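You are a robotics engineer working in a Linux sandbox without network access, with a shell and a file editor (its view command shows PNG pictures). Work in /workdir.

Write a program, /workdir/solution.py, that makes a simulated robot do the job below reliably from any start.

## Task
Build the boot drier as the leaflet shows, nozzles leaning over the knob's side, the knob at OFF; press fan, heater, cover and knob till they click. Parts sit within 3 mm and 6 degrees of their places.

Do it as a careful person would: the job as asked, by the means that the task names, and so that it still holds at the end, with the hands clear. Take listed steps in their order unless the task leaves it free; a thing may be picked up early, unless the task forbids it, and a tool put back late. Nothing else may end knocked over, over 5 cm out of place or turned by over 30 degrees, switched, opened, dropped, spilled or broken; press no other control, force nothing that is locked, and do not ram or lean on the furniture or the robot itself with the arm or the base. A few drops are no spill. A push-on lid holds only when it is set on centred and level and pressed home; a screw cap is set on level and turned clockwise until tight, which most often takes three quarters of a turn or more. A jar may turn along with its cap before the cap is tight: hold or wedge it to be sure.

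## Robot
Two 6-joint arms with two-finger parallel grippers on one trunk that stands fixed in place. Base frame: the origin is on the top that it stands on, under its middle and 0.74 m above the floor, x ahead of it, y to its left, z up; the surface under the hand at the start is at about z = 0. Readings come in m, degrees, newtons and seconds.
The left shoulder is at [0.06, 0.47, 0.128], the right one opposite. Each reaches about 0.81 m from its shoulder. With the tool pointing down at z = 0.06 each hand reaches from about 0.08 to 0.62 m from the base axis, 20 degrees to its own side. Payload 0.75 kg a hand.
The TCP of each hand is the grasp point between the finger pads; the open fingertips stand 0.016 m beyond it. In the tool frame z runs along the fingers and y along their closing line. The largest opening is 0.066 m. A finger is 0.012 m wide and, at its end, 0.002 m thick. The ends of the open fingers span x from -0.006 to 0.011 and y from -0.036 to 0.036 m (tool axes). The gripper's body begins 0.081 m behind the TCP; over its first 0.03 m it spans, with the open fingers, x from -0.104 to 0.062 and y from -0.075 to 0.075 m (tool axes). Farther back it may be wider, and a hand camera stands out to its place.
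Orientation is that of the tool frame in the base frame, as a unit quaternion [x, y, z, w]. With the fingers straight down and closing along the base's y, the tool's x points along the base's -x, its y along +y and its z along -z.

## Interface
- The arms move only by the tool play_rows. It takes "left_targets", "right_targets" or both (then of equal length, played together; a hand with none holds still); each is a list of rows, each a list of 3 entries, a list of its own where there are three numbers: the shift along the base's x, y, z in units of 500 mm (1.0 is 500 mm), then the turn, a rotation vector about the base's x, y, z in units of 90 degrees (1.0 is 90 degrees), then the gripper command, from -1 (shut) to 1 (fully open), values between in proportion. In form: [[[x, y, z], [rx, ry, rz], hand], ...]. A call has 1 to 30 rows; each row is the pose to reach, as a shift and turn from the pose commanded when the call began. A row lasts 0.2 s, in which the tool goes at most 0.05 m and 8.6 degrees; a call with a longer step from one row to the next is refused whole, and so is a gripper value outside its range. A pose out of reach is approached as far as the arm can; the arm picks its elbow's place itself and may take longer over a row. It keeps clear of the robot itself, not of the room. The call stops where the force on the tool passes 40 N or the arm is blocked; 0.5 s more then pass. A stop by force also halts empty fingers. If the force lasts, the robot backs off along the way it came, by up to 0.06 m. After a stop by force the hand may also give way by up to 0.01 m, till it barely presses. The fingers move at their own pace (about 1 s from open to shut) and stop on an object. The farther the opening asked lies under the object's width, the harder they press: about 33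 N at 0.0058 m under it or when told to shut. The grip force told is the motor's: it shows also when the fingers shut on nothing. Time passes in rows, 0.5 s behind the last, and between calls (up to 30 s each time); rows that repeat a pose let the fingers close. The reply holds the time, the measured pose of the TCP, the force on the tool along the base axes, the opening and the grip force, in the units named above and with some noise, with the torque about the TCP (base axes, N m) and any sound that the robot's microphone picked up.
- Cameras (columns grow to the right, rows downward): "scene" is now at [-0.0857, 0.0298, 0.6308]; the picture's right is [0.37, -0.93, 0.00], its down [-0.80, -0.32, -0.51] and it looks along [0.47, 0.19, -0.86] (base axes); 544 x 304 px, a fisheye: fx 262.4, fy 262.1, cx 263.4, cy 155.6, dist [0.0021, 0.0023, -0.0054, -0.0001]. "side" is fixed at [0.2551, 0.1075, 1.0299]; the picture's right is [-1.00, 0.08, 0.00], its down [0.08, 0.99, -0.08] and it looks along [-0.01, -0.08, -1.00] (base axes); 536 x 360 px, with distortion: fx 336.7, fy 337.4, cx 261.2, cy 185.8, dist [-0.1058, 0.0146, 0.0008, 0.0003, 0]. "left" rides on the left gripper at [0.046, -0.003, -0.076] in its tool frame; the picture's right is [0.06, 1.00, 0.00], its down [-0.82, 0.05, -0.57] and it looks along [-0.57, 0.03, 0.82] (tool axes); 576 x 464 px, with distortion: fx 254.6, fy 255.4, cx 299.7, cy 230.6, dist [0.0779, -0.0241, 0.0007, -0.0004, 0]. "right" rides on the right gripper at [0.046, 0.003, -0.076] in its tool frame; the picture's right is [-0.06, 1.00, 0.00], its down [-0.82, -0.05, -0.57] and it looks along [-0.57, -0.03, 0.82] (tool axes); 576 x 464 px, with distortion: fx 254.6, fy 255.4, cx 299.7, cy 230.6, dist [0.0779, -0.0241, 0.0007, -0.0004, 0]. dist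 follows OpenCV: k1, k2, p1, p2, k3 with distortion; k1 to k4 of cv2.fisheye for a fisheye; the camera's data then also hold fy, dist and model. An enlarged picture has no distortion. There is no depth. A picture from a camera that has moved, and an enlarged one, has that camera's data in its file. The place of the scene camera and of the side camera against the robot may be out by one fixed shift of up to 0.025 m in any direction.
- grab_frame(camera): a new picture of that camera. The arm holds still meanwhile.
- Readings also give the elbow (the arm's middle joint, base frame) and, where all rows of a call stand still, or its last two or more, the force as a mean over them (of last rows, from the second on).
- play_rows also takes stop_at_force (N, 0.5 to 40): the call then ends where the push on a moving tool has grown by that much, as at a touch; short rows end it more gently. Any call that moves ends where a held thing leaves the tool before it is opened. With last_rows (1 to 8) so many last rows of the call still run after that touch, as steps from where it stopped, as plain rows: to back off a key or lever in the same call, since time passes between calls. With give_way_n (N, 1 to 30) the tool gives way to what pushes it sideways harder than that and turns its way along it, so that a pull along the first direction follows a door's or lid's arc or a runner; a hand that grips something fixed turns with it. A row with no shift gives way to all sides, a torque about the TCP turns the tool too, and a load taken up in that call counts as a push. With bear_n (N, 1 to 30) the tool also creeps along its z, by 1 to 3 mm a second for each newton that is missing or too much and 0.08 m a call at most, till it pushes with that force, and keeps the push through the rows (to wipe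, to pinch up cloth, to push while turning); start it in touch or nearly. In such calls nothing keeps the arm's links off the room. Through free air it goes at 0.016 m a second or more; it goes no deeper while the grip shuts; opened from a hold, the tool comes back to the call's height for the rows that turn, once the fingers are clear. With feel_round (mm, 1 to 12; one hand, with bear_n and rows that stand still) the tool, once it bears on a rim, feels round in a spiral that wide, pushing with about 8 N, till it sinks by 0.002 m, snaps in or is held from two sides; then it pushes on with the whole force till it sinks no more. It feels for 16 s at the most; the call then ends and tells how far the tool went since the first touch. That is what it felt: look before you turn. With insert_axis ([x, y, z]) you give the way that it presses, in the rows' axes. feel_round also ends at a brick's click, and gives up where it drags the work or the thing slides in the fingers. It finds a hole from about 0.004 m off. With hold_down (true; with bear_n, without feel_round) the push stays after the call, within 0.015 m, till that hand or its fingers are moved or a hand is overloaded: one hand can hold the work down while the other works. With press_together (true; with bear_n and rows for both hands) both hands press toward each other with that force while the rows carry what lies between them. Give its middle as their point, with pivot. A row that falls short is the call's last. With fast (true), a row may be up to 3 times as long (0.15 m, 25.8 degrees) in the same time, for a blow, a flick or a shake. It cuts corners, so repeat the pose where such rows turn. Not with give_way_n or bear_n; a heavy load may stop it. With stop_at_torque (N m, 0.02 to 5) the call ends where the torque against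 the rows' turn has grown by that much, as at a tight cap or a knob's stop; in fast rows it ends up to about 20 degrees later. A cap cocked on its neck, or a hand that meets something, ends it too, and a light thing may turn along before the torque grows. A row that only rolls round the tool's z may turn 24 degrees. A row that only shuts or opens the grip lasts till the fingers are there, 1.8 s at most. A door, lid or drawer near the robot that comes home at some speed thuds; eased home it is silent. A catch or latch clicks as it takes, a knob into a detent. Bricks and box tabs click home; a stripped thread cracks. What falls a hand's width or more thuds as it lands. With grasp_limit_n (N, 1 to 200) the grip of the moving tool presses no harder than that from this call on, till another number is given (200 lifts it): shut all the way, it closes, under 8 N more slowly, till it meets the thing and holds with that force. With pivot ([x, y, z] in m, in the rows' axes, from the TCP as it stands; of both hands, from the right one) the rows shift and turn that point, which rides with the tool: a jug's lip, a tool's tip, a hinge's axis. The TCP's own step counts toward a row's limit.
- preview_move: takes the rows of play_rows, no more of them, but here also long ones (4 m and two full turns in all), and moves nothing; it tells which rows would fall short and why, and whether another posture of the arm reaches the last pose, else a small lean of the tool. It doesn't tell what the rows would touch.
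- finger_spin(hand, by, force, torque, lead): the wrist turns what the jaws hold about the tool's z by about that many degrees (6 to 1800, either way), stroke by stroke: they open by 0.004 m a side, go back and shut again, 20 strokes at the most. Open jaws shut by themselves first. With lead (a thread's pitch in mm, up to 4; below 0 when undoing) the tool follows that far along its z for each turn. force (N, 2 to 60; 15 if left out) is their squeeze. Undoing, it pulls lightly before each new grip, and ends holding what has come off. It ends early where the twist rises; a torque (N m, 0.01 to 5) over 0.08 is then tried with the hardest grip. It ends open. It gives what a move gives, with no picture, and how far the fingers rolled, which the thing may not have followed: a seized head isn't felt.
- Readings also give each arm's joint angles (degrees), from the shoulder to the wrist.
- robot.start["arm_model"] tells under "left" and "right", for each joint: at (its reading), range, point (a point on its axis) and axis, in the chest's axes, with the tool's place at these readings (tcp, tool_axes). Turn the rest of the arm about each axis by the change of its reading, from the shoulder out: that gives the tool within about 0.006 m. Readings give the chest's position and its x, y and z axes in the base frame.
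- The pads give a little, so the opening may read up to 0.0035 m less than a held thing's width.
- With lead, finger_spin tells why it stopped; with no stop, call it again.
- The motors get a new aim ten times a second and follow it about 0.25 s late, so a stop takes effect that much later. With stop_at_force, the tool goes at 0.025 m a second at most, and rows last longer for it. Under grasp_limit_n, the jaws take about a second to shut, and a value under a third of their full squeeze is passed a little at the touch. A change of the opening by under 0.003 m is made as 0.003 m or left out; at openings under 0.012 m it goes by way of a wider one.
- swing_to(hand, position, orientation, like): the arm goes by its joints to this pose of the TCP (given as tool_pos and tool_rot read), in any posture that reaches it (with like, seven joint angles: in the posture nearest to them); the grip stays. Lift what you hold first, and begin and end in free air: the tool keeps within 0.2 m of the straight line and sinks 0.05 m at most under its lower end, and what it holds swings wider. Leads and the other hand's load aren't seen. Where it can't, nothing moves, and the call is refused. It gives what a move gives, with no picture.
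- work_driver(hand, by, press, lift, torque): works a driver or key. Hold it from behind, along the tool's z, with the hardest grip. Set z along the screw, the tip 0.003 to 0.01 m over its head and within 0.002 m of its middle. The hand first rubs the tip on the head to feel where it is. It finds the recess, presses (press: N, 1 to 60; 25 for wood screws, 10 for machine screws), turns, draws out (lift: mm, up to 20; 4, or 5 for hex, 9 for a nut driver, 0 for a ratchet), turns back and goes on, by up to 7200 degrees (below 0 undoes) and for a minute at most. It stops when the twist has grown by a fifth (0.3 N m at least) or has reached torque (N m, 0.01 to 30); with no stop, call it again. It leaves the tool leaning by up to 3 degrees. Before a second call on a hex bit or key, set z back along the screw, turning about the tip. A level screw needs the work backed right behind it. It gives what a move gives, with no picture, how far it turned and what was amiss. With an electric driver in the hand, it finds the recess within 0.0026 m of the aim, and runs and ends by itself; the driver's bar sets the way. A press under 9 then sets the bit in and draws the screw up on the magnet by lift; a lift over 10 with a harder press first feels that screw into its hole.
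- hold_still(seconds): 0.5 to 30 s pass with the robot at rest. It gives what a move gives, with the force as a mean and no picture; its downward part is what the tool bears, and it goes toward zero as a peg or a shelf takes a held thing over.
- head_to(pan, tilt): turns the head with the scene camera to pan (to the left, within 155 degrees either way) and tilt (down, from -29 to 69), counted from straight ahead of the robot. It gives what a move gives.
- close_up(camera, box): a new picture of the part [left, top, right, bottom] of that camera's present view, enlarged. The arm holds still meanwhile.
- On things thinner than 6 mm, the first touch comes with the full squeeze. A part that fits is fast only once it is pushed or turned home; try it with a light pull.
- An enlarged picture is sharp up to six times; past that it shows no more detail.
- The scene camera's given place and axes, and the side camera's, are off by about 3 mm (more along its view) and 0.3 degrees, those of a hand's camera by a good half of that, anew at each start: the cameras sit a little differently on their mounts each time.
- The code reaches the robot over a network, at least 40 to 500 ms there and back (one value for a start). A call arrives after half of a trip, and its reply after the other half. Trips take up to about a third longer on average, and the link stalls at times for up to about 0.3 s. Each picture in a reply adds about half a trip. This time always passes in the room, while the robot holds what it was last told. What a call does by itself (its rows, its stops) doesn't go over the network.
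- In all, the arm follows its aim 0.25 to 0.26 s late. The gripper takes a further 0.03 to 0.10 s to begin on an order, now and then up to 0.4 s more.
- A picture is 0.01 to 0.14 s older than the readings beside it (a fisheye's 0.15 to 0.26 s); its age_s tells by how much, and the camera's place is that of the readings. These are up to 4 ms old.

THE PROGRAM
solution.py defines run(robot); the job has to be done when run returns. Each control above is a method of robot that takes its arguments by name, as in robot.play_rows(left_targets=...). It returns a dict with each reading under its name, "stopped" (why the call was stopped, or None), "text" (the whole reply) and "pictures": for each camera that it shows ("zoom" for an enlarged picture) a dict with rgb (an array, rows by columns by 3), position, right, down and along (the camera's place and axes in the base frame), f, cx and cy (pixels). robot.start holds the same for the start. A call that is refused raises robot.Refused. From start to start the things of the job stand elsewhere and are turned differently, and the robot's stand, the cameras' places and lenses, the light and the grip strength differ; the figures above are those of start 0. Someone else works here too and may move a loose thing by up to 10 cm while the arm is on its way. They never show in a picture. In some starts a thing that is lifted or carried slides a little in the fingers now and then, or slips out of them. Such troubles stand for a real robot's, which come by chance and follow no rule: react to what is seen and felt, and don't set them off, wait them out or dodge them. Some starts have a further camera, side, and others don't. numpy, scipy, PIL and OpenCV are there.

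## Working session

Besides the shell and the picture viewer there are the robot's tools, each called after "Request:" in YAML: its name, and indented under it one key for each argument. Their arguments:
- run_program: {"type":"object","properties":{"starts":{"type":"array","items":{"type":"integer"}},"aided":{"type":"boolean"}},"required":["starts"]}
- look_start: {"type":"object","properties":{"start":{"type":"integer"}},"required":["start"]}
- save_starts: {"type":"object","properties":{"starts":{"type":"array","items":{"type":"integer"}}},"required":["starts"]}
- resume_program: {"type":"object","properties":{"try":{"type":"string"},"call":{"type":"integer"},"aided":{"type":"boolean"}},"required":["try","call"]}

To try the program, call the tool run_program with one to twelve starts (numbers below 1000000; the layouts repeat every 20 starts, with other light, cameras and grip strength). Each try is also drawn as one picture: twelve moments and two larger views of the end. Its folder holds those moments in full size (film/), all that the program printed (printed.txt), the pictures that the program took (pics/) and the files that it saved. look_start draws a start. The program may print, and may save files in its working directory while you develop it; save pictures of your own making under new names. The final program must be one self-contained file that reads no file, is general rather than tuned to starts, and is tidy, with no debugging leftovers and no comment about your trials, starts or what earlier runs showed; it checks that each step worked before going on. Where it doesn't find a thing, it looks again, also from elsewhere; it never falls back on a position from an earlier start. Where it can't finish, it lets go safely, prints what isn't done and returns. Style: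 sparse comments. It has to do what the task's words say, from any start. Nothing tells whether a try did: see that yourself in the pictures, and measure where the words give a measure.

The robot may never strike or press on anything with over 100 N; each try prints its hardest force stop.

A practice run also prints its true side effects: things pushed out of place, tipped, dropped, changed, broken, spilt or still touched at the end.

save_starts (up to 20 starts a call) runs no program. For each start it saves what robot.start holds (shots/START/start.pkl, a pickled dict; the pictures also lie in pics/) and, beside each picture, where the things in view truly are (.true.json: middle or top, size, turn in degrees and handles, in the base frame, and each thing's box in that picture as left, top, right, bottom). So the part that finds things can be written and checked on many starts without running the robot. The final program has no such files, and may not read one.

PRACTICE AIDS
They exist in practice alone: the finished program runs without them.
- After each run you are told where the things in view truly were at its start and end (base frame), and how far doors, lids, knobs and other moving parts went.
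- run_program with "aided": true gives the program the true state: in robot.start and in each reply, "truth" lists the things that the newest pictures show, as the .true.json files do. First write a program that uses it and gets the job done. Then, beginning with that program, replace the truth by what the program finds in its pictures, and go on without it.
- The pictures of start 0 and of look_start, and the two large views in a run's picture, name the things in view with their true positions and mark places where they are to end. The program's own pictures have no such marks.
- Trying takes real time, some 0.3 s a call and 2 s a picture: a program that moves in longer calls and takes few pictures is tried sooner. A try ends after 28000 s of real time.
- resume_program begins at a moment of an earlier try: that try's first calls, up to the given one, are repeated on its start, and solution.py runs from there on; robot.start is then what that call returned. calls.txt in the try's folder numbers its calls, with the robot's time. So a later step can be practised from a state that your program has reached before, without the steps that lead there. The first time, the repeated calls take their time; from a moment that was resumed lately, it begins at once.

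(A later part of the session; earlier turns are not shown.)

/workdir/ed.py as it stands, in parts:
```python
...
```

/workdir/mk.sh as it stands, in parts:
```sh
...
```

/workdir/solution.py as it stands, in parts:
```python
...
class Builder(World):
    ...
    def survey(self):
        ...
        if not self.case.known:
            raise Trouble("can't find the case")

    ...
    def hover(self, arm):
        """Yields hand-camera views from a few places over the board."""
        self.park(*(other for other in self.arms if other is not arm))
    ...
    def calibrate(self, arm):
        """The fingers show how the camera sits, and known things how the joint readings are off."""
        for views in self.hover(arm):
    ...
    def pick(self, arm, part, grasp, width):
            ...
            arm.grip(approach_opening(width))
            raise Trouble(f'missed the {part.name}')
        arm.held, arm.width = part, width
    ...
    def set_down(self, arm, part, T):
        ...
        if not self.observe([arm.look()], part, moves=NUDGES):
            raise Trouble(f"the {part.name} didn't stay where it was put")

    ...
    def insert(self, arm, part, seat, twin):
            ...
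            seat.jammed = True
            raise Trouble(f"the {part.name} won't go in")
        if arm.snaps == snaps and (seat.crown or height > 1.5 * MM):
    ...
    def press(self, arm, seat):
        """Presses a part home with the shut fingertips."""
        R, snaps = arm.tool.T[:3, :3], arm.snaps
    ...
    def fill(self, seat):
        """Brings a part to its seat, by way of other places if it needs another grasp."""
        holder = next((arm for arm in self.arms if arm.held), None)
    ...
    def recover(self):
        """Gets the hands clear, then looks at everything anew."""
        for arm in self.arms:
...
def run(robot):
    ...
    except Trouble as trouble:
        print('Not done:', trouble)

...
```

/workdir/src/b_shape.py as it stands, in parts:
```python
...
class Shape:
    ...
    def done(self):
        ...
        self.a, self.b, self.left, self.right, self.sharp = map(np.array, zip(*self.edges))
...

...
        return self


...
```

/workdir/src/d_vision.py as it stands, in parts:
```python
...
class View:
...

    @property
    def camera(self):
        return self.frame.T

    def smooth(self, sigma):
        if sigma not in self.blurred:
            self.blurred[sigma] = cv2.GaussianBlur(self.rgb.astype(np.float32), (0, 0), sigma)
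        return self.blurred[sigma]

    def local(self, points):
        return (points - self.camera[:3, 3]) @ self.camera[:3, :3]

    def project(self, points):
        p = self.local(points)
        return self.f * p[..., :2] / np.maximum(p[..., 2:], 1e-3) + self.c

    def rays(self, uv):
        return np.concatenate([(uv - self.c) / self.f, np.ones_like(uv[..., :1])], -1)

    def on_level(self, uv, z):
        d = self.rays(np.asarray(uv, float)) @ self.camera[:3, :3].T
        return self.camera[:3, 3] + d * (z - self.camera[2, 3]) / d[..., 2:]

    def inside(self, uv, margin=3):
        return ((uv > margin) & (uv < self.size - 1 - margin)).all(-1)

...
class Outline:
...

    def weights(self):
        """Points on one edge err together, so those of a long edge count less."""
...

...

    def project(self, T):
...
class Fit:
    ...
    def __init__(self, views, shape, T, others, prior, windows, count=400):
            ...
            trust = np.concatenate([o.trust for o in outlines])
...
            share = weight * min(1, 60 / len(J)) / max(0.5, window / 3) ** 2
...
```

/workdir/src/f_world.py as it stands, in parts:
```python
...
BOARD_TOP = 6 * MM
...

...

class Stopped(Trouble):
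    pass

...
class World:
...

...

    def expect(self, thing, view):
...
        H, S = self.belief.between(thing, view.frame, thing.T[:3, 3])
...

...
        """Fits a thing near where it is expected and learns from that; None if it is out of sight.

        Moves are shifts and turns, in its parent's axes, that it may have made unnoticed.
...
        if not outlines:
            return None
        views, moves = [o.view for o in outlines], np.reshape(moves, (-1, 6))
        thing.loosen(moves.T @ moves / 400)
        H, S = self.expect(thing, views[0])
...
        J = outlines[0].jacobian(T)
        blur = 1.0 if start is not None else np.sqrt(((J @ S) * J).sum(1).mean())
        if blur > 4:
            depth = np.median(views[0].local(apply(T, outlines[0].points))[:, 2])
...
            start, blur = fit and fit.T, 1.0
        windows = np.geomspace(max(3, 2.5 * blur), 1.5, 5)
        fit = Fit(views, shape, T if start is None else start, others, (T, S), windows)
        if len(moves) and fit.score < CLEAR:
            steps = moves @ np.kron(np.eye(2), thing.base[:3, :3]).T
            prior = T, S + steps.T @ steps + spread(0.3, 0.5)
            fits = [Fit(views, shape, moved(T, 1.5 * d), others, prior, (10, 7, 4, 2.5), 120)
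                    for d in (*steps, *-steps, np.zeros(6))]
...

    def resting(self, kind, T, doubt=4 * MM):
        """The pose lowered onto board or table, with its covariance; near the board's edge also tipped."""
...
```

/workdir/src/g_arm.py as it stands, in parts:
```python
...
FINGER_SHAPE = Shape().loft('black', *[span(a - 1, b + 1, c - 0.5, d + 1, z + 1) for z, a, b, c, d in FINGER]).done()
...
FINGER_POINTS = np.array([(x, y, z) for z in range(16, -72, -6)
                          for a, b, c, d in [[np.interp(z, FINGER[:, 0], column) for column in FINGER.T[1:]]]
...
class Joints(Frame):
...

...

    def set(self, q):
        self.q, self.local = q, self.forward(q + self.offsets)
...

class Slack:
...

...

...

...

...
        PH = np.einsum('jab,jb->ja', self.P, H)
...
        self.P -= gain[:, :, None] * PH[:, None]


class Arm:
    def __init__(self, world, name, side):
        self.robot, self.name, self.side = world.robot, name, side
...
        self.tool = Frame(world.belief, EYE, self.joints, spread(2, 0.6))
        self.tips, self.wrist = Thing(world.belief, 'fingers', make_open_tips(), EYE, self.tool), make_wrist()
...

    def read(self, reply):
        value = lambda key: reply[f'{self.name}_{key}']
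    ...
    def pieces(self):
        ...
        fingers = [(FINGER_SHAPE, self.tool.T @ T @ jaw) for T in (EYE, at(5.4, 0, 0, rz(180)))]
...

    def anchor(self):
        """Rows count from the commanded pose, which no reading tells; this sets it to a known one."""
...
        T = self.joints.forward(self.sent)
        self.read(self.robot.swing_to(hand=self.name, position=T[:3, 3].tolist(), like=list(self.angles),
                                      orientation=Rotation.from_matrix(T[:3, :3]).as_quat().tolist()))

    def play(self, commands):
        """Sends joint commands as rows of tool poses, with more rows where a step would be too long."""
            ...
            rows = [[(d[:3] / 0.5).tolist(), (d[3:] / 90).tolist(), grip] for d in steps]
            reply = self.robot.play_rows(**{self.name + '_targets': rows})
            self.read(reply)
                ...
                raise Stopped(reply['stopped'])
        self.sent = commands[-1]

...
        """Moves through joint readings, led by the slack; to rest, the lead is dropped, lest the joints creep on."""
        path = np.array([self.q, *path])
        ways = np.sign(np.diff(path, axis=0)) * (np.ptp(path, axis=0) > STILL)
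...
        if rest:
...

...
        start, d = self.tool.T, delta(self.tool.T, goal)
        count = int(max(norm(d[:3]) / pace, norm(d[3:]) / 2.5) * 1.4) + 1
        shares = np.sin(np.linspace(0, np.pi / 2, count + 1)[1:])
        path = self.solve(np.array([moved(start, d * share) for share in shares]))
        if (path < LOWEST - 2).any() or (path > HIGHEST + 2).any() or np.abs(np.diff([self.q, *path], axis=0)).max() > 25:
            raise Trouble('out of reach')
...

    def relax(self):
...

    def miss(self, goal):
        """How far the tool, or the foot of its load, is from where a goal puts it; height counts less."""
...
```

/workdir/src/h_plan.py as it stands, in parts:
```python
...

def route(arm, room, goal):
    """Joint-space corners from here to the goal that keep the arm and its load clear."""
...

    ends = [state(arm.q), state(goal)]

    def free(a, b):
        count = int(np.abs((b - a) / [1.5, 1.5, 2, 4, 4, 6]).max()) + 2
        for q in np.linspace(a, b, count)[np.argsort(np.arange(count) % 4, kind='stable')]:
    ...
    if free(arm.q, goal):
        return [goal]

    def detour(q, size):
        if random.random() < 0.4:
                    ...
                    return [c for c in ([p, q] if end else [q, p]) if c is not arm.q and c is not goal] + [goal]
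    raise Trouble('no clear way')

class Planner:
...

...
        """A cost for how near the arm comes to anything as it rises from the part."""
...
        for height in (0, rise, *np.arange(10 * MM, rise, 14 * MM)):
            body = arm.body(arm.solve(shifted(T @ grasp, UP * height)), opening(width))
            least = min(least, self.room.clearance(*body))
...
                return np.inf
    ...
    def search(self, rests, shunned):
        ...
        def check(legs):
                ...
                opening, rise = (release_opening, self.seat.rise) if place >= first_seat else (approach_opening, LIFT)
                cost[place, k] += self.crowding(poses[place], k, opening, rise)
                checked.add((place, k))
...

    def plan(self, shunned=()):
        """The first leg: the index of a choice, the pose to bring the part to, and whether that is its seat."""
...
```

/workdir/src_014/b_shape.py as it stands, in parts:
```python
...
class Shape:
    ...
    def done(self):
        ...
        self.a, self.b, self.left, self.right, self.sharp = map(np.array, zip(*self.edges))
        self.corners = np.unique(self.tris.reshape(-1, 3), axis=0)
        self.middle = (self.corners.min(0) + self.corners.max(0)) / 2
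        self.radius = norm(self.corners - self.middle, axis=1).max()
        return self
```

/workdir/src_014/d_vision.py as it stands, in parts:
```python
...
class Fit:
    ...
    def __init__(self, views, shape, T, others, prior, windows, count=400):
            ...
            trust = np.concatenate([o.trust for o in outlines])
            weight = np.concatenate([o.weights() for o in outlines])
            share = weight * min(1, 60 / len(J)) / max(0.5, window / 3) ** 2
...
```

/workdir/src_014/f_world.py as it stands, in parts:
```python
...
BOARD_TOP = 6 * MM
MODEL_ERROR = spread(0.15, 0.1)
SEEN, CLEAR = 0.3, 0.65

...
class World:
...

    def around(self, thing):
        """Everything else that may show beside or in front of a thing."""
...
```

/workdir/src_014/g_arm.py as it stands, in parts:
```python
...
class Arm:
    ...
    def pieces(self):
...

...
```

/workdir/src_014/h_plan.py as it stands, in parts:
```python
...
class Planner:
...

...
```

```bash
cd /workdir && ls runs/014_start3/pics | sed -n '9,22p' | tr '\n' ' '; rm -rf src_014; cp -r src src_014; cat > e1.py <<'E'
from ed import *
sub('b','''        self.corners = np.unique(self.tris.reshape(-1, 3), axis=0)
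        self.middle = (self.corners.min(0) + self.corners.max(0)) / 2
        self.radius = norm(self.corners - self.middle, axis=1).max()
        return self
''','''        return self.bound(np.unique(self.tris.reshape(-1, 3), axis=0))

    def bound(self, corners):
        self.corners, self.middle = corners, (corners.min(0) + corners.max(0)) / 2
        self.radius = norm(corners - self.middle, axis=1).max()
        return self


def merge(pieces):
    """One shape made of several placed ones."""
    whole = Shape()
    for names, place in ((('tris', 'a', 'b', 'corners'), apply), (('paints', 'sharp'), lambda T, v: v),
                         (('normals', 'left', 'right'), lambda T, v: v @ T[:3, :3].T)):
        for name in names:
            setattr(whole, name, np.concatenate([place(T, getattr(shape, name)) for shape, T in pieces]))
    return whole.bound(whole.corners)
''')
between('f','    def around(self, thing):','    def resting(','''    def around(self, *things):
        """Everything else that may show beside or in front of these things."""
        scene = [(t.kind.shape, t.T) for t in self.things if t.known and t not in things]
        return scene + [piece for arm in self.arms if arm.tips not in things for piece in arm.pieces()]

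    def expect(self, thing, view):
        """How a view measures a thing; its distance is told by its size, which is known only so well."""
        H, S = self.belief.between(thing, view.frame, thing.T[:3, 3])
        depth = np.r_[thing.middle - view.camera[:3, 3], 0, 0, 0] * 0.15 * MM / thing.kind.shape.radius
        return H, S + MODEL_ERROR + np.outer(depth, depth)

    def observe(self, views, thing, start=None, moves=(), company=()):
        """Fits a thing near where it is expected and learns from that; None if it is out of sight.

        Moves are shifts and turns, in its parent's axes, that it may have made unnoticed.
        Things in its company are fitted as one piece with it, which is less exact but hard to mistake."""
        T, others = thing.T, self.around(thing, *company)
        shape = merge([(t.kind.shape, inv(T) @ t.T) for t in (thing, *company)])
        outlines = [(o.evidence(), o) for view in views for o in [Outline(view, shape, T, others, 150)]]
        outlines = [o for evidence, o in sorted(outlines, key=lambda pair: -pair[0]) if evidence > VISIBLE]
        if not outlines:
            return None
        views, moves = [o.view for o in outlines], np.reshape(moves, (-1, 6))
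        thing.loosen(moves.T @ moves / 400)
        H, S = self.expect(thing, views[0])
        S = S + GROUP_ERROR * bool(company)
        J = outlines[0].jacobian(T)
        blur = 1.0 if start is not None else np.sqrt(((J @ S) * J).sum(1).mean())
        if blur > 4:
            depth = np.median(views[0].local(apply(T, outlines[0].points))[:, 2])
            errors = np.random.default_rng(0).multivariate_normal(np.zeros(6), S, min(int(blur / 10), 8))
            priors = [(moved(T, d), S) for d in (np.zeros(6), *errors, *-errors)]
            fit = search(views, shape, priors, others, min(4 * blur * depth / views[0].f, 0.06))
            start, blur = fit and fit.T, 1.0
        windows = np.geomspace(max(3, 2.5 * blur), 1.5, 5)
        fit = Fit(views, shape, T if start is None else start, others, (T, S), windows)
        if len(moves) and fit.score < CLEAR:
            steps = moves @ np.kron(np.eye(2), thing.base[:3, :3]).T
            prior = T, S + steps.T @ steps + spread(0.3, 0.5)
            fits = [Fit(views, shape, moved(T, 1.5 * d), others, prior, (10, 7, 4, 2.5), 120)
                    for d in (*steps, *-steps, np.zeros(6))]
            rival = Fit(views, shape, max(fits, key=lambda f: f.score).T, others, prior, (3, 2.5, 2, 1.5))
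            if rival.score > max(fit.score + 0.05 + VISIBLE / outlines[0].evidence(), SEEN):
                thing.loosen(moves.T @ moves + spread(0.3, 0.5))
                fit, S = rival, prior[1]
        if fit.score < SEEN:
            return False
        self.belief.absorb(H, S, delta(T, fit.T), fit.covariance)
        return True

    def orient(self, views):
        """Learns where a camera is from all that stands on the table."""
        held = [arm.held for arm in self.arms]
        things = [t for t in (self.stand, self.case, *self.parts) if t.known and t not in held]
        return self.observe(views, self.board, company=things)

''')
sub('f',"MODEL_ERROR = spread(0.15, 0.1)\nSEEN, CLEAR = 0.3, 0.65","MODEL_ERROR, GROUP_ERROR = spread(0.15, 0.1), spread(1.0, 0.3)\nSEEN, CLEAR, VISIBLE = 0.3, 0.65, 20")
sub('d','''    def weights(self):
        """Points on one edge err together, so those of a long edge count less."""
        weight = (1 + np.bincount(self.edge)[self.edge] * self.pitch / 25) ** -0.5
        return weight / weight.mean()
''','''    def weights(self):
        """Points on one edge err together, so those of a long edge count less."""
        return (1 + np.bincount(self.edge)[self.edge] * self.pitch / 25) ** -0.5

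    def evidence(self):
        """The length in pixels of all that should show clearly."""
        return self.trust @ self.weights() * self.pitch
''')
sub('d',"weight = np.concatenate([o.weights() for o in outlines])","weight = np.concatenate([o.weights() / o.weights().mean() for o in outlines])")

# ---- arm
sub('g','''FINGER_POINTS =''','''FOREARM = Shape().loft('black', rect(90, 90, -300), rect(110, 110, 40)).done()
FINGER_POINTS =''')
sub('g','''    def set(self, q):''','''    def gravity(self, q):
        """Roughly the torque that the arm's weight puts on each joint."""
        frames = self.chain(q)
        weights = [(10, 2, frames[2][..., :3, 3]), (10, 3, frames[3][..., :3, 3]),
                   (16, 6, (frames[6] @ at(0, 0, -110))[..., :3, 3])]
        return np.stack([sum(w * np.cross(T[..., :3, axis], T[..., :3, 3] - p)[..., 2] for w, n, p in weights if k < n)
                         for k, (T, (axis, _)) in enumerate(zip(frames, LINKS))], -1)

    def set(self, q):''')
between('g','class Slack:','class Arm:','''class Slack:
    """How far each joint rests from its command: it sags, and lags the way it last moved, the more under load."""

    def __init__(self, joints):
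        self.joints = joints
        self.mean = np.c_[np.zeros(6), [0.14, 0.2, 0.13, 0.12, 0.18, 0.15],
                          [0, -0.08, -0.07, -0.2, -0.12, 0], [0, 0.042, 0.045, 0.1, 0.03, 0]]
        doubt = np.c_[np.full((6, 2), (0.08, 0.06)), [0, 0.015, 0.02, 0.1, 0.1, 0], [0, 0.008, 0.012, 0.05, 0.03, 0]]
        self.P = doubt[:, :, None] ** 2 * np.eye(4)

    def terms(self, q, way, torque=0):
        load = self.joints.gravity(q)
        return np.stack(np.broadcast_arrays(1, way, load, way * np.abs(load - torque)), -1)

    def command(self, q, way=0, torque=0):
        """What brings the joints to q while they move this way and exert this torque."""
        return q + (self.terms(q, way, torque) * self.mean).sum(-1) + torque / STIFFNESS

    def learn(self, q, way, sent, travel):
        self.P[:, 0, 0] += 0.015 ** 2 + min(0.001 * travel, 0.1) ** 2
        H = self.terms(q, way)
        PH = np.einsum('jab,jb->ja', self.P, H)
        gain = PH / ((H * PH).sum(1) + (0.12 if travel < 25 else 0.2) ** 2)[:, None] * (way != 0)[:, None]
        self.mean += gain * np.clip(sent - self.command(q, way), -0.5, 0.5)[:, None]
        self.P -= gain[:, :, None] * PH[:, None]


''')
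sub('g',"self.joints, self.slack = Joints(world.belief, (0.06, 0.47 * side, 0.128)), Slack()\n","self.joints = Joints(world.belief, (0.06, 0.47 * side, 0.128))\n        self.slack = Slack(self.joints)\n")
sub('g',"return fingers + [(self.wrist, self.tool.T)]","return fingers + [(self.wrist, self.tool.T), (FOREARM, self.joints.chain(self.q + self.joints.offsets)[3])]")
sub('g',"self.sent = self.q + self.slack.lead(0)","self.sent = self.slack.command(self.q)")
between('g','    def follow(self','    def miss(self','''    def follow(self, path, rest=True, torque=0):
        """Moves through joint readings, led by the slack; to rest, the lead is dropped, lest the joints creep on."""
        path = np.array([self.q, *path])
        ways = np.sign(np.diff(path, axis=0)) * (np.ptp(path, axis=0) > STILL)
        commands = self.slack.command(path, np.r_[ways[:1], ways], torque)
        self.play([*commands, commands[-1]] + rest * [commands[-1], self.slack.command(path[-1])])
        if rest:
            self.slack.learn(self.q, ways[-1], commands[-1], norm(self.q - path[0]))

    def glide(self, goal, pace=8 * MM, rest=True, force=(0, 0, 0)):
        """A straight move to a true tool pose, the soft joints bent so that the fingertips give a force."""
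        start, d = self.tool.T, delta(self.tool.T, goal)
        count = int(max(norm(d[:3]) / pace, norm(d[3:]) / 2.5) * 1.4) + 1
        shares = np.sin(np.linspace(0, np.pi / 2, count + 1)[1:])
        path = self.solve(np.array([moved(start, d * share) for share in shares]))
        if (path < LOWEST - 2).any() or (path > HIGHEST + 2).any() or np.abs(np.diff([self.q, *path], axis=0)).max() > 25:
            raise Trouble('out of reach')
        self.follow(path, rest, np.degrees(force @ self.joints.jacobian(apply(start, TIP))[:3, self.joints.slots]))

    def relax(self):
        self.play([self.slack.command(self.q)] * 3)

''')
# ---- planner
sub('h','''    def crowding(self, T, choice, opening, rise):
        """A cost for how near the arm comes to anything as it rises from the part."""
        arm, grasp, width = choice
        itself, least = Room([(self.kind, T)]), 1
''','''    def crowding(self, T, k, opening, rise):
        """A cost for how near the arm comes to anything as it rises from the part."""
        arm, grasp, width = self.choices[k]
        itself, least, leeway = Room([(self.kind, T)]), 1, 2 * MM * (k == self.held)
''')
sub('h',"if least < 1 * MM or (itself.distances(body[0]) - body[1]).min() < 0:","if min(least - 1 * MM, (itself.distances(body[0]) - body[1]).min()) < -leeway:")
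sub('h',"self.crowding(poses[place], self.choices[k], opening, rise)","self.crowding(poses[place], k, opening, rise)")
sub('h',"        return [goal]\n    def detour","        return [goal]\n\n    def detour")
E
python3 e1.py && echo ok
```

```text
010_scene.json 010_scene.png 011_zoom.json 011_zoom.png 012_zoom.json 012_zoom.png 013_zoom.json 013_zoom.png 014_zoom.json 014_zoom.png 016_zoom.json 016_zoom.png 017_zoom.json 017_zoom.png ok
```

```bash
cd /workdir && cat > src/i_job.py <<'E'


# ---------------------------------------------------------------- the job

NUDGES = np.diag([4 * MM, 4 * MM, 0, 0, 0, 3])[[0, 1, 5]]
MISFITS = np.diag([2 * MM, 2 * MM, 5 * MM, 4, 4, 5])
GENTLE, LIGHT, FIRM = 7, 11, 33  # N
SURVEY_POSES = ((230, 190, 25, 0), (260, 90, 70, 12), (330, 250, -10, -12))  # x, y, heading, lean


def differ(A, B, shift, degrees):
    d = delta(A, B)
    return norm(d[:3]) > shift * MM or norm(d[3:]) > degrees


class Seat:
    """A place in the case or in the part of another seat, with the heights above it of its mouth and of free air.

    A part that snaps in has a crown, the height at which it can be pressed."""

    def __init__(self, parts, on, place, entry, rise, crown=0):
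        self.parts, self.on, self.local = parts, on, at(*place)
        self.entry, self.rise, self.crown = entry * MM, rise * MM, crown * MM
        self.part, self.approach, self.jammed, self.snapped, self.presses = None, None, False, False, 0

    @property
    def host(self):
        return self.on.part if isinstance(self.on, Seat) else self.on

    @property
    def T(self):
        return self.host.T @ self.local

    def holds(self, shift, degrees):
        """Whether a part sits here, within so many mm and degrees."""
        if self.part is None:
            return False
        middle = pose(p=self.part.kind.shape.middle)
        return not differ(self.local @ middle, self.part.local @ middle, shift, degrees)

    @property
    def done(self):
        return self.snapped if self.crown else self.holds(2.4, 4.5)

    def vacate(self):
        if self.part:
            self.part.attach(None)
        self.part, self.snapped, self.presses = None, False, 0


class Builder(World):
    def __init__(self, robot):
        super().__init__(robot)
        self.arms, self.shunned = [Arm(self, 'left', 1), Arm(self, 'right', -1)], []
        cover = Seat([self.cover], self.case, (0, 0, 47.8), 7.2, 35, 26.8)
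        tubes = [Seat(self.tubes, cover, (x, 0, 10.2), 22.3, 42) for x in (-60, 60)]
        self.seats = [Seat([self.filter], self.case, (-72, 0, 12), 16, 56),
                      Seat([self.fan], self.case, (-8, 0, 18), 17, 52, 29),
                      Seat([self.heater], self.case, (62, 0, 11.5), 12.5, 58, 34),
                      cover, *tubes, *[Seat(self.nozzles, tube, (0, 0, 90), 20, 45) for tube in tubes],
                      Seat([self.knob], self.case, (60, -70, 35), 9, 30, 18)]

    def loose(self):
        return [thing for thing in (self.case, *self.parts) if thing.parent is None]

    def observe_build(self, views):
        return self.observe(views, self.case, moves=NUDGES, company=[seat.part for seat in self.seats if seat.part])

    def travel(self, arm, q, space=-3 * MM):
        if arm.strain(q) == np.inf:
            raise Trouble('out of reach')
        room = Room([(t.kind, t.T) for t in self.things if t.known and t is not arm.held])
        arm.swing(route(arm, room, q, space))

    def park(self, *arms):
        for arm in arms:
            if not arm.parked:
                self.travel(arm, arm.home)

    def glance(self, thing):
        return [self.zoom(thing.middle, 1.3 * thing.kind.shape.radius)]

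    def survey(self):
        """Finds every loose thing with the head camera and checks the seated ones, the arms out of its way."""
        self.park(*self.arms)
        for pan in (0, 15, -15):
            self.aim_head(pan)
            views = self.overview()
            if not (self.board.known or self.find_board(views)):
                continue
            self.leaflet.known = self.leaflet.known or self.find_leaflet(views)
            self.case.known = self.case.known and bool(self.observe_build(self.glance(self.case)))
            for thing in self.loose():
                if thing.known and thing is not self.case:
                    thing.known = self.observe(self.glance(thing), thing, moves=NUDGES) is not False
            for thing in self.loose():
                thing.known = thing.known or self.find(views, thing, self.zoom)
            if all(thing.known for thing in self.loose()):
                break
        if not self.case.known:
            raise Trouble("can't find the case")
        for seat in self.seats:
            if seat.part and self.observe(self.glance(seat.part), seat.part, moves=MISFITS) is False:
                part = seat.part
                if self.find(views, part, self.zoom):
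                    seat.vacate()
                part.known = True

    def hover(self, arm):
        """Yields hand-camera views from a few places over the board."""
        self.park(*(other for other in self.arms if other is not arm))
        for x, y, heading, lean in SURVEY_POSES:
            R = rz(-heading * arm.side) @ ry(180 - lean)
            for z in (205, 280):
                try:
                    self.travel(arm, arm.solve(at(x, y * arm.side, z, R)), MARGIN)
                except NoWay:
                    continue
                yield [arm.look()]
                break

    def take_in(self, views, skip=()):
        """Learns from all that these views show; returns the loose things that aren't where they were."""
        if self.orient(views) is False:
            return []
        things = [t for t in (self.case, *self.parts) if t.known and t not in skip]
        things.sort(key=lambda t: -t.kind.shape.radius / norm(t.middle - views[0].camera[:3, 3]) ** 0.5)
        return [t for t in things if self.observe(views, t) is False and t.parent is None]

    def calibrate(self, arm):
        """The fingers show how the camera sits, and known things how the joint readings are off."""
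        arm.grip(WIDEST)
        for views in self.hover(arm):
            self.observe(views, arm.tips)
            self.take_in(views)
        arm.calibrated = bool(self.orient([arm.look()]))
        if not arm.calibrated:
            raise Trouble(f"the {arm.name} camera doesn't see what the head saw")

    def hunt(self, part):
        """Looks for a part with the hand cameras."""
        for arm in self.arms:
            for views in self.hover(arm):
                self.orient(views)
                if self.find(views, part, arm.look):
                    return
        raise Trouble(f"can't find the {part.name}")

    def pick(self, arm, part, grasp, width):
        """Takes a part, unless it has moved so much that a new plan is due."""
        planned = part.T @ grasp
        arm.grip(approach_opening(width))
        self.travel(arm, arm.solve(shifted(planned, UP * LIFT)))
        views = [arm.look()]
        for thing in self.take_in(views, [part]):
            if norm(thing.middle - part.middle) < 0.1 and self.observe(self.glance(thing), thing) is False:
                raise Trouble(f"the {thing.name} isn't where it was")
        for height in (18 * MM, 3 * MM, 0):
            if not self.observe(views if height > 10 * MM else [arm.look()], part, moves=NUDGES):
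                raise Trouble(f"the {part.name} isn't where it was")
            if differ(planned, part.T @ grasp, 10, 12):
                return
            arm.settle(shifted(part.T @ grasp, UP * height), (1.6 if height else 0.8) * MM)
        arm.grip(0)
        if not -5 * MM < arm.gap - width < 3 * MM:
            arm.grip(approach_opening(width))
            raise Trouble(f'missed the {part.name}')
        arm.held, arm.width = part, width
        error = delta(inv(grasp), inv(arm.tool.T) @ part.T) * [1, 0, 1, 0, 1, 0]
        part.reset(moved(inv(grasp), error), arm.tool, spread(0.4, 0.6))
        part.loosen(arm.slides().T @ arm.slides() / 25)
        arm.glide(shifted(arm.tool.T, UP * 14 * MM), 4 * MM, rest=False)
        arm.glide(shifted(arm.tool.T, UP * (LIFT - 14 * MM)))
        self.check_load(arm, [arm.look()])

    def check_load(self, arm, views):
        if arm.empty or not self.observe(views, arm.held, moves=arm.slides()):
            raise Trouble(f"the {arm.held.name} isn't in the hand as it was")

    def let_go(self, arm, rise, opening):
        part, arm.held = arm.held, None
        part.attach(None)
        arm.grip(opening)
        arm.glide(shifted(arm.tool.T, UP * rise), 5 * MM)

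    def set_down(self, arm, part, T):
        """Puts the held part down, unless it has slid so much that a new plan is due."""
        grasp = inv(part.local)
        self.travel(arm, arm.solve(shifted(T @ grasp, UP * LIFT)))
        views = [arm.look()]
        self.take_in(views, [part])
        self.check_load(arm, views)
        if differ(grasp, inv(part.local), 4, 6):
            return
        arm.settle(shifted(T @ inv(part.local), UP * 7 * MM), 1.6 * MM)
        arm.bear_down(T @ inv(part.local), UP, -8 * MM, GENTLE)
        self.let_go(arm, LIFT, approach_opening(arm.width))
        level = self.resting(part.kind, self.upright(part.T, part.kind))[0][0]
        part.reset(level, None, spread((2, 2, 0.7), (0.7, 0.7, 2)))
        if not self.observe([arm.look()], part, moves=NUDGES):
            raise Trouble(f"the {part.name} didn't stay where it was put")

    def sight(self, arm, seat, afresh=False):
        """Measures the seat and the held part from the head and from the hand; returns these views."""
        head, hand = [self.zoom(seat.T[:3, 3], 0.13)], [arm.look()]
        if afresh:
            seen = self.observe_build(head)
            self.orient(hand)
            if not (seen or self.observe_build(hand)):
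                raise Trouble("the case isn't where it was")
        if arm.held:
            self.check_load(arm, hand)
            self.observe(head, arm.held)
        hosts = [seat.host]
        while hosts[-1].parent:
            hosts.append(hosts[-1].parent)
        seen = [self.observe(views, host, moves=MISFITS / 4 if host in self.tubes else ())
                for views in (head, hand) for host in hosts[::-1]]
        return (head, hand) if afresh or any(seen) else self.sight(arm, seat, True)

    def insert(self, arm, part, seat, twin):
        """Puts the held part in its seat, unless one of them has moved so much that a new plan is due."""
        def goal(height=0, aside=(0, 0, 0)):
            return shifted(seat.T @ pose(p=UP * height) @ twin @ inv(part.local), aside)

        def sink(floor, limit, aside=(0, 0, 0)):
            arm.bear_down(goal(0, aside), seat.T[:3, 2], floor, limit)
            self.sight(arm, seat, True)
            return (inv(seat.T) @ part.T @ inv(twin))[2, 3]

        grasp, planned, snaps = inv(part.local), seat.T, arm.snaps
        self.travel(arm, arm.solve(goal(seat.rise)))
        self.sight(arm, seat, True)
        across = unit(arm.tool.T[:3, 1] * [1, 1, 0]) * 2 * MM
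        along = np.cross(across, UP)
        for aside in (0 * UP, 0 * UP, along, -along, across, -across):
            for gap in (10, 4, 3, 3):
                if differ(planned, seat.T, 15, 10) or differ(grasp, inv(part.local), 4, 6):
                    return
                arm.glide(goal(seat.entry + gap * MM, aside))
                self.sight(arm, seat)
                if gap < 5 and arm.miss(goal(seat.entry + gap * MM, aside)) < 1.1 * MM:
                    break
            height = sink(-3 * MM, LIGHT, aside)
            if height < seat.entry - 3.5 * MM:
                break
        else:
            seat.jammed = True
            raise Trouble(f"the {part.name} won't go in")
        for _ in range(2):
            if arm.snaps == snaps and (seat.crown or height > 1.5 * MM):
                before, height = height, sink(-5 * MM, 0.66 * arm.squeeze)
                if before - height < 1 * MM:
                    break
        seat.approach = arm, inv(seat.T) @ arm.tool.T
        self.let_go(arm, seat.rise, release_opening(arm.width))
        seat.part, seat.snapped = part, arm.snaps > snaps
        lift = pose(p=UP * height * (height > 3 * MM and not seat.snapped))
        part.reset(seat.local @ lift, seat.host, spread((0.4, 0.4, 0.7), (0.7, 0.7, 1.5)))
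        self.verify(arm, seat)

    def verify(self, arm, seat):
        part = seat.part
        seen = [self.observe(views, part, moves=MISFITS) for views in self.sight(arm, seat, True)[::-1]]
        if not (any(seen) or seat.snapped):
            seat.vacate()
            raise Trouble(f"the {part.name} isn't in its seat")

    def press(self, seat):
        """Presses a part home with the shut fingertips."""
        def goal(height=0):
            R = (seat.T @ tool)[:3, :3]
            return pose(R, apply(seat.T, UP * (seat.crown + height)) - R @ TIP)

        (arm, tool), seat.presses = seat.approach, seat.presses + 1
        proud, snaps = max((seat.part.local - seat.local)[2, 3], 0), arm.snaps
        arm.grip(0)
        self.travel(arm, arm.solve(goal(proud + 20 * MM)))
        self.sight(arm, seat, True)
        for height in (10 * MM, 5 * MM):
            arm.settle(goal(proud + height))
            self.sight(arm, seat)
        arm.bear_down(goal(), seat.T[:3, 2], -7 * MM, FIRM)
        seat.snapped = arm.snaps > snaps
        arm.glide(goal(seat.rise))
        seat.part.loosen(spread((0.3, 0.3, 2), 1))
        self.verify(arm, seat)

    def fill(self, seat):
        """Brings a part to its seat, by way of other places if it needs another grasp."""
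        def effort(part):
            distance = norm(part.middle - seat.T[:3, 3]) + 0.3 * (tilt_of(part.T) > 45)
            return part.parent not in [arm.tool for arm in self.arms], part.parent is not None, not part.known, distance

        part = min(seat.parts, key=effort)
        if not part.known:
            self.hunt(part)
        for _ in range(14):
            holder = next((arm for arm in self.arms if arm.held), None)
            planner = Planner(self, part, seat, holder)
            k, target, final = planner.plan([] if holder else self.shunned)
            arm, grasp, width = planner.choices[k]
            self.park(*(other for other in self.arms if other is not arm))
            if not holder:
                self.shunned.append(k)
                self.pick(arm, part, grasp, width)
            elif final:
                self.insert(arm, part, seat, inv(seat.T) @ target)
            else:
                self.set_down(arm, part, target)
                self.shunned, seat.jammed = [], seat.jammed and bool(arm.held)
            if seat.part:
                return

    def recover(self):
        """Gets the hands clear, then looks at everything anew."""
        for arm in self.arms:
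            if not arm.parked:
                if arm.tool.T[2, 3] < 0.25:
                    with suppress(Trouble):
                        arm.glide(shifted(arm.tool.T, UP * LIFT))
                arm.anchor()
            if arm.held and arm.empty:
                arm.held.attach(None)
                arm.held.known, arm.held = False, None
        self.survey()

    def persist(self, done, step, tries=8):
        """Repeats a step till it is done, and recovers after any trouble."""
        troubled = False
        for _ in range(tries):
            try:
                if troubled:
                    self.recover()
                troubled = False
                if done():
                    return True
                step()
            except Trouble as trouble:
                print('Trouble:', trouble)
                troubled = True
        return done()

    def prepare(self):
        if not self.case.known:
            for arm in self.arms:
                arm.anchor()
                arm.swing([arm.home])
            self.survey()
        for arm in self.arms:
            if not arm.calibrated:
                self.calibrate(arm)

    def advance(self, seat):
        if seat.crown and seat.presses < 2 and seat.holds(seat.entry / MM - 2, 15):
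            self.press(seat)
        else:
            seat.vacate()
            self.fill(seat)

    def build(self):
        if not self.persist(lambda: all(arm.calibrated for arm in self.arms), self.prepare, 3):
            return
        for _ in range(3):
            for seat in self.seats:
                self.shunned = []
                if not self.persist(lambda: seat.done, partial(self.advance, seat)) and not seat.holds(3, 6):
                    return
            with suppress(Trouble):
                self.survey()
            if all(seat.done for seat in self.seats):
                return

    def stand_down(self):
        """Sets down what is still held and takes the hands away."""
        for arm in self.arms:
            self.persist(lambda: not arm.held,
                         lambda: self.set_down(arm, arm.held, Planner(self, arm.held, None, arm).shelve()), 3)
        self.persist(lambda: all(arm.parked for arm in self.arms), lambda: self.park(*self.arms), 3)


def run(robot):
    builder = Builder(robot)
    builder.build()
    builder.stand_down()
    missing = [seat.parts[0].name for seat in builder.seats if not seat.done]
    print('Not done: ' + ', '.join(missing) if missing else 'The boot drier is built.')
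E
cat > e2.py <<'E'
from ed import *
sub('f',"class Stopped(Trouble):\n    pass","class NoWay(Trouble):\n    pass")
sub('i',"            raise Trouble('out of reach')\n        room","            raise NoWay('out of reach')\n        room")
sub('h',"def route(arm, room, goal):","def route(arm, room, goal, space):")
sub('h',"    ends = [state(arm.q), state(goal)]\n","    ends = [state(arm.q), state(goal)]\n    if ends[1][0] < space:\n        raise NoWay('no room')\n")
sub('h',"raise Trouble('no clear way')","raise NoWay('no clear way')")
sub('h',"    def plan(self, shunned=()):",'''    def shelve(self):
        """The handiest place to set the held part down."""
        spots, fees = self.spots(self.kind.rests)
        costs = self.reach(spots, LIFT, 40)[:, self.held] + fees
        for k in np.argsort(costs)[:np.isfinite(costs).sum()]:
            if self.crowding(spots[k], self.held, approach_opening, LIFT) < np.inf:
                return spots[k]
        raise Trouble('no place for the ' + self.part.name)

    def plan(self, shunned):''')
sub('g','''    def read(self, reply):''','''    @property
    def parked(self):
        return np.abs(self.q - self.home).max() < 8

    @property
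    def empty(self):
        return self.gap < self.width - 5.5 * MM

    def slides(self):
        """The ways in which the held part may slide between the pads."""
        turns = np.array([[0, 6, 0], [0, 0, 4]])
        swings = np.radians(np.cross(turns, self.held.local[:3, 3] - PAD))
        return np.r_[np.diag([3 * MM] * 6)[[0, 2]], np.c_[swings, turns]]

    def call(self, control, **arguments):
        try:
            reply = control(**arguments)
        except self.robot.Refused as refusal:
            raise Trouble(refusal) from refusal
        self.read(reply)
        if reply['stopped']:
            self.sent = self.q
            raise Trouble(reply['stopped'])

    def read(self, reply):''')
between('g',"        self.read(self.robot.swing_to(","    def play(self",'''        self.call(self.robot.swing_to, hand=self.name, position=T[:3, 3].tolist(), like=list(self.angles),
                  orientation=Rotation.from_matrix(T[:3, :3]).as_quat().tolist())

''')
between('g',"            reply = self.robot.play_rows(","        self.sent = commands[-1]","            self.call(self.robot.play_rows, **{self.name + '_targets': rows})\n")
between('g',"    def relax(self):","    def miss(self",'''    def bear_down(self, goal, up, floor, limit):
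        """Goes down the line through a pose by small steps, till the floor, a limit of force or a snap."""
        snaps, push = self.snaps, 0
        top = height = (self.tool.T - goal)[:3, 3] @ up
        for _ in range(45):
            aside = (self.tool.T - goal)[:3, 3] - height * up
            play = 1.5 * MM if push or top - height > 5 * MM else 0
            step = aside * min(1, play / (norm(aside) + 1e-9)) + up * (height - (1 if push else 2.5) * MM)
            self.glide(shifted(goal, step), rest=False, force=-up * push)
            gain = height - (self.tool.T - goal)[:3, 3] @ up
            height, load = height - gain, self.force @ up
            if height < floor or self.snaps > snaps or push and load > limit and gain < 0.5 * MM:
                break
            if gain < 1 * MM:
                push = (push or max(load - 3, 1)) + np.clip(limit + 1 - load, 0.1, 3.5)
            elif load < 5:
                push = 0
        self.play([self.slack.command(self.q)] * 3)
        self.tool.loosen(spread(0.7, 0.25))

''')
E
python3 e2.py; python3 - <<'E'
import re
s=open('/workdir/zdev.py').read()
s=s.replace('''def _view(s, r, c, *a, **k):
    _S['pics'] += 1; s.n = _S['pics']; s.im = None
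''','''def _view(s, r, c, pic, frame):
    _S['pics'] += 1; s.n = _S['pics']; s.im = None
    w = _S['w']; fr = w.belief.frames; ix = lambda x: None if x is None else fr.index(x)
    snap = dict(P=w.belief.P.astype(np.float64), frames=[(f.local, ix(f.parent), getattr(f, 'known', None)) for f in fr], balance=w.balance, table=PAINT['table'],
        arms=[(a.q, a.joints.offsets, a.gap, a.width, ix(a.held), a.mount, a.opening) for a in w.arms], seats=[(ix(x.part), x.snapped, x.jammed) for x in w.seats], lens={k: v for k, v in w.lens.items() if k != 'rgb'},
        pic=dict(f=pic['f'], cx=pic['cx'], cy=pic['cy'], jpg=cv2.imencode('.jpg', pic['rgb'], [1, 98, cv2.IMWRITE_JPEG_SAMPLING_FACTOR, 0x111111])[1].tobytes()), frame=ix(frame))
    with open('snaps.bin', 'ab') as f: _pk.dump(_zl.compress(_pk.dumps(snap)), f)
import pickle as _pk, zlib as _zl
_wrap(Builder, '__init__', lambda s, r: _S.__setitem__('w', s))
''')
s=s.replace('''t.name, r, '%.2f' % f.score''','''t.name + '+' * bool(k.get('company')), r, '%.2f' % f.score''')
s=s.replace('''    _draw(views[0], t.kind.shape, t.T, s.around(t), r)''','''    if not (r and k.get('company')): _draw(views[0], merge([(x.kind.shape, x.T) for x in (t, *k.get('company', ()))]), EYE, s.around(t, *k.get('company', ())), r)''')
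s=s.replace("""'' if k.get('rest', True) else 'on')""","""'' if k.get('rest', True) else 'push %.0f' % norm(k.get('force', 0)))""")
s='\n'.join(l for l in s.split('\n') if not l.startswith(("_wrap(Arm, 'push'","def _learn","    with open('slack","_wrap(Slack","_wrap(Arm, 'follow'","_wrap(Builder, 'bear_down'","_wrap(Builder, 'press'","def _ins","    L('SEATED'","    _S.setdefault('sum', []).append('%s%s'","_wrap(Builder, 'insert'")))
s=s.replace("lambda s, r, c, arm, p, g, w: L(' in hand', delta(inv(g), p.local) * _U))","lambda s, r, c, arm, p, g, w: L(' in hand', arm.held and delta(inv(g), p.local) * _U))")
s=s.replace("_run = run\n",'''def _ver(s, r, c, arm, seat):
    p = seat.part; L('SEATED', p.name, 'snap', seat.snapped, 'done', seat.done, delta(seat.local, p.local) * _U)
    _S.setdefault('sum', []).append('%s%s' % (p.name[:3], '' if seat.done else '?'))
_wrap(Builder, 'verify', after=_ver)
_wrap(Builder, 'insert', lambda s, arm, p, seat, T: L('INSERT', p.name, 'lean %.0f' % (180 - tilt_of(seat.T @ T @ inv(p.local)))))
_wrap(Builder, 'press', lambda s, seat: (L('PRESS'), _S.setdefault('sum', []).append('+')))
_wrap(Arm, 'bear_down', lambda s, *a: L(' bear', a[-1]))
_wrap(Builder, 'stand_down', lambda s: [L('END', x.part.name, delta(x.local, x.part.local) * _U) for x in s.seats if x.part])
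_run = run
''')
open('/workdir/zdev.py','w').write(s)
E
bash mk.sh; cat >> dev.py <<'E'
import zlib
_SN={}
class _R:
    start=pickle.load(open('/workdir/shots/0/start.pkl','rb'))
def snaps(run):
    if run not in _SN:
        f=open(glob.glob('/workdir/runs/%s/snaps.bin'%run)[0],'rb'); _SN[run]=out=[]
        try:
            while 1: out.append(pickle.load(f))
        except EOFError: pass
    return _SN[run]
def restore(run,n,*more):
    """world as it was when view n was taken, and that view (plus later views)"""
    w=Builder(_R); fr=w.belief.frames; get=lambda n: pickle.loads(zlib.decompress(snaps(run)[n-1])); s=get(n); at_=lambda i: None if i is None else fr[i]
    w.belief.P=s['P']; w.balance=s['balance']; PAINT['table']=s['table']; w.lens=dict(s['lens'],rgb=_R.start['pictures']['scene']['rgb'])
    for f,(local,parent,known) in zip(fr,s['frames']):
        f.local,f.parent=local,at_(parent)
        if known is not None: f.known=known
    for a,(q,off,gap,width,held,mount,opening) in zip(w.arms,s['arms']):
        a.joints.offsets=off; a.joints.set(q); a.gap,a.width,a.held,a.mount,a.opening=gap,width,at_(held),mount,opening
    for x,(p,sn,j) in zip(w.seats,s['seats']): x.part,x.snapped,x.jammed=at_(p),sn,j
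    w.belief.refresh(); vs=[]
    for k in (n,*more):
        s=get(k); vs.append(View(dict(s['pic'],rgb=cv2.imdecode(np.frombuffer(s['pic']['jpg'],np.uint8),1)),fr[s['frame']]))
    return (w,*vs)
E
python3 -c "
from dev import *
import dev
w=Builder(dev._R); a=w.arms[0]; print(a.joints.gravity(a.q), a.slack.command(np.array([a.q,a.q]),np.ones((2,6)),np.ones(6)).shape, cv2.IMWRITE_JPEG_SAMPLING_FACTOR)"
```

```text
[ 0.   14.62  7.6  -0.   -0.02  0.  ] (2, 6) 7
```

Request:
run_program:
  starts: [0,3,5,6]

```text
start 0: the program ran to its end; ended at 1782 s after 1042 calls; force stops 0; side effects: none; picture: runs/015_start0/film.png
truly, at the start (base frame, m): drier case middle [0.269, 0.042, 0.034], turned 23.0 degrees; air filter middle [0.41, 0.19, 0.024], turned -90.0 degrees; air tube middle [0.446, -0.273, 0.061], turned 100.0 degrees; toe nozzle middle [0.455, 0.272, 0.04], turned 17.0 degrees; air tube middle [0.374, -0.266, 0.061], turned -155.0 degrees; toe nozzle middle [0.234, -0.273, 0.04], turned -96.0 degrees; fan wheel middle [0.231, 0.214, 0.021], turned 120.0 degrees; heater block middle [0.378, 0.248, 0.015], turned -178.0 degrees; drier cover middle [0.34, -0.165, 0.022], turned 0.0 degrees; timer knob middle [0.305, 0.273, 0.015], turned -54.0 degrees; drier kit board middle [0.34, 0.025, 0.008], turned -90.0 degrees; drier leaflet middle [0.613, 0.127, 0.133], turned -94.0 degrees
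truly, at the end (base frame, m): drier case middle [0.27, 0.042, 0.034], turned 23.0 degrees; air filter middle [0.194, 0.038, 0.036], turned -157.0 degrees; air tube middle [0.315, 0.088, 0.12], turned -158.0 degrees; toe nozzle middle [0.319, 0.079, 0.189], turned 22.0 degrees; air tube middle [0.204, 0.042, 0.12], turned 23.0 degrees; toe nozzle middle [0.208, 0.032, 0.189], turned 23.0 degrees; fan wheel middle [0.253, 0.062, 0.039], turned -38.0 degrees; heater block middle [0.317, 0.089, 0.035], turned 22.0 degrees; drier cover middle [0.26, 0.065, 0.071], turned -157.0 degrees; timer knob middle [0.431, 0.352, 0.015], turned -36.0 degrees
Trouble: the filter isn't in the hand as it was
Trouble: the filter isn't in the hand as it was
Trouble: the filter isn't in the hand as it was
Trouble: the filter isn't in the hand as it was
Trouble: the filter isn't in the hand as it was
Trouble: stopped in row 8 (left hand): the held thing left the tool; the commanded pose is now the measured one
Trouble: the heater won't go in
Trouble: stopped in row 8 (right hand): the held thing left the tool; the commanded pose is now the measured one
Trouble: the knob isn't where it was
Trouble: the knob isn't where it was
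Trouble: the knob isn't in the hand as it was
Trouble: the knob isn't in the hand as it was
Trouble: the knob isn't in the hand as it was
Trouble: the knob isn't in the hand as it was
Trouble: the knob isn't in the hand as it was
Trouble: the knob isn't in the hand as it was
Trouble: the knob isn't in the hand as it was
Not done: knob
fil fan hea cov tub tub? tub noz noz calls 1042 pics 452 sim 1782 real 1943

start 3: the program ran to its end; ended at 1049 s after 514 calls; force stops 0; side effects: none; picture: runs/015_start3/film.png
truly, at the start (base frame, m): drier case middle [0.313, 0.077, 0.034], turned -178.0 degrees; air filter middle [0.41, 0.19, 0.024], turned -90.0 degrees; air tube middle [0.274, -0.281, 0.061], turned 111.0 degrees; toe nozzle middle [0.413, 0.329, 0.04], turned 95.0 degrees; air tube middle [0.45, -0.27, 0.061], turned 120.0 degrees; toe nozzle middle [0.19, -0.274, 0.038], turned 157.0 degrees; fan wheel middle [0.248, 0.221, 0.021], turned 116.0 degrees; heater block middle [0.41, 0.25, 0.023], turned -90.0 degrees; drier cover middle [0.34, -0.165, 0.022], turned 0.0 degrees; timer knob middle [0.325, 0.286, 0.015], turned 118.0 degrees; drier kit board middle [0.34, 0.025, 0.008], turned -90.0 degrees; drier leaflet middle [0.6, 0.073, 0.133], turned -90.0 degrees
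truly, at the end (base frame, m): drier case middle [0.313, 0.076, 0.034], turned -179.0 degrees; air filter middle [0.385, 0.054, 0.036], turned 1.0 degrees; air tube middle [0.253, 0.05, 0.12], turned -178.0 degrees; toe nozzle middle [0.372, 0.064, 0.189], turned -179.0 degrees; air tube middle [0.373, 0.053, 0.12], turned -179.0 degrees; toe nozzle middle [0.252, 0.06, 0.189], turned -178.0 degrees; fan wheel middle [0.321, 0.052, 0.039], turned -28.0 degrees; heater block middle [0.251, 0.05, 0.035], turned -178.0 degrees; drier cover middle [0.313, 0.052, 0.071], turned -179.0 degrees; timer knob middle [0.252, 0.12, 0.049], turned -179.0 degrees
The boot drier is built.
fil fan hea cov tub tub noz noz kno calls 514 pics 184 sim 1037 real 1110

start 5: the program ran to its end; ended at 913 s after 536 calls; force stops 0; side effects: none; picture: runs/015_start5/film.png
truly, at the start (base frame, m): drier case middle [0.27, -0.026, 0.034], turned -15.0 degrees; air filter middle [0.36, 0.14, 0.024], turned -90.0 degrees; air tube middle [0.399, -0.327, 0.061], turned -18.0 degrees; toe nozzle middle [0.387, 0.212, 0.04], turned -3.0 degrees; air tube middle [0.287, -0.321, 0.061], turned -18.0 degrees; toe nozzle middle [0.182, -0.323, 0.04], turned 105.0 degrees; fan wheel middle [0.208, 0.178, 0.021], turned 19.0 degrees; heater block middle [0.205, 0.255, 0.015], turned -165.0 degrees; drier cover middle [0.29, -0.215, 0.022], turned 0.0 degrees; timer knob middle [0.293, 0.219, 0.015], turned 162.0 degrees; drier kit board middle [0.29, -0.025, 0.008], turned -90.0 degrees; drier leaflet middle [0.557, 0.065, 0.133], turned -95.0 degrees
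truly, at the end (base frame, m): drier case middle [0.269, -0.025, 0.034], turned -15.0 degrees; air filter middle [0.206, 0.018, 0.036], turned -15.0 degrees; air tube middle [0.333, -0.017, 0.12], turned -15.0 degrees; toe nozzle middle [0.216, 0.003, 0.189], turned -15.0 degrees; air tube middle [0.218, 0.013, 0.12], turned 165.0 degrees; toe nozzle middle [0.33, -0.027, 0.189], turned -15.0 degrees; fan wheel middle [0.268, 0.001, 0.039], turned -105.0 degrees; heater block middle [0.336, -0.017, 0.035], turned -15.0 degrees; drier cover middle [0.276, -0.001, 0.071], turned -15.0 degrees; timer knob middle [0.316, -0.085, 0.049], turned -15.0 degrees
The boot drier is built.
fil fan hea cov tub tub noz noz kno calls 536 pics 191 sim 910 real 975

start 6: the program ran to its end; ended at 980 s after 622 calls; force stops 0; side effects: none; picture: runs/015_start6/film.png
truly, at the start (base frame, m): drier case middle [0.32, 0.025, 0.034], turned -90.0 degrees; air filter middle [0.41, 0.19, 0.024], turned -90.0 degrees; air tube middle [0.43, -0.28, 0.061], turned -90.0 degrees; toe nozzle middle [0.295, 0.327, 0.04], turned -89.0 degrees; air tube middle [0.367, -0.266, 0.061], turned 123.0 degrees; toe nozzle middle [0.224, -0.26, 0.04], turned 32.0 degrees; fan wheel middle [0.273, 0.191, 0.021], turned -24.0 degrees; heater block middle [0.426, 0.248, 0.015], turned -176.0 degrees; drier cover middle [0.38, -0.155, 0.022], turned 5.0 degrees; timer knob middle [0.22, 0.27, 0.015], turned -65.0 degrees; drier kit board middle [0.34, 0.025, 0.008], turned -90.0 degrees; drier leaflet middle [0.615, -0.001, 0.133], turned -89.0 degrees
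truly, at the end (base frame, m): drier case middle [0.32, 0.025, 0.034], turned -90.0 degrees; air filter middle [0.344, 0.098, 0.036], turned 90.0 degrees; air tube middle [0.345, -0.035, 0.12], turned -90.0 degrees; toe nozzle middle [0.334, 0.086, 0.189], turned -90.0 degrees; air tube middle [0.344, 0.085, 0.12], turned -90.0 degrees; toe nozzle middle [0.334, -0.034, 0.189], turned -90.0 degrees; fan wheel middle [0.345, 0.033, 0.039], turned -150.0 degrees; heater block middle [0.345, -0.037, 0.035], turned -90.0 degrees; drier cover middle [0.345, 0.025, 0.071], turned -90.0 degrees; timer knob middle [0.275, -0.035, 0.049], turned -91.0 degrees
The boot drier is built.
fil fan hea cov tub? tub tub noz noz kno calls 622 pics 214 sim 976 real 1078
```

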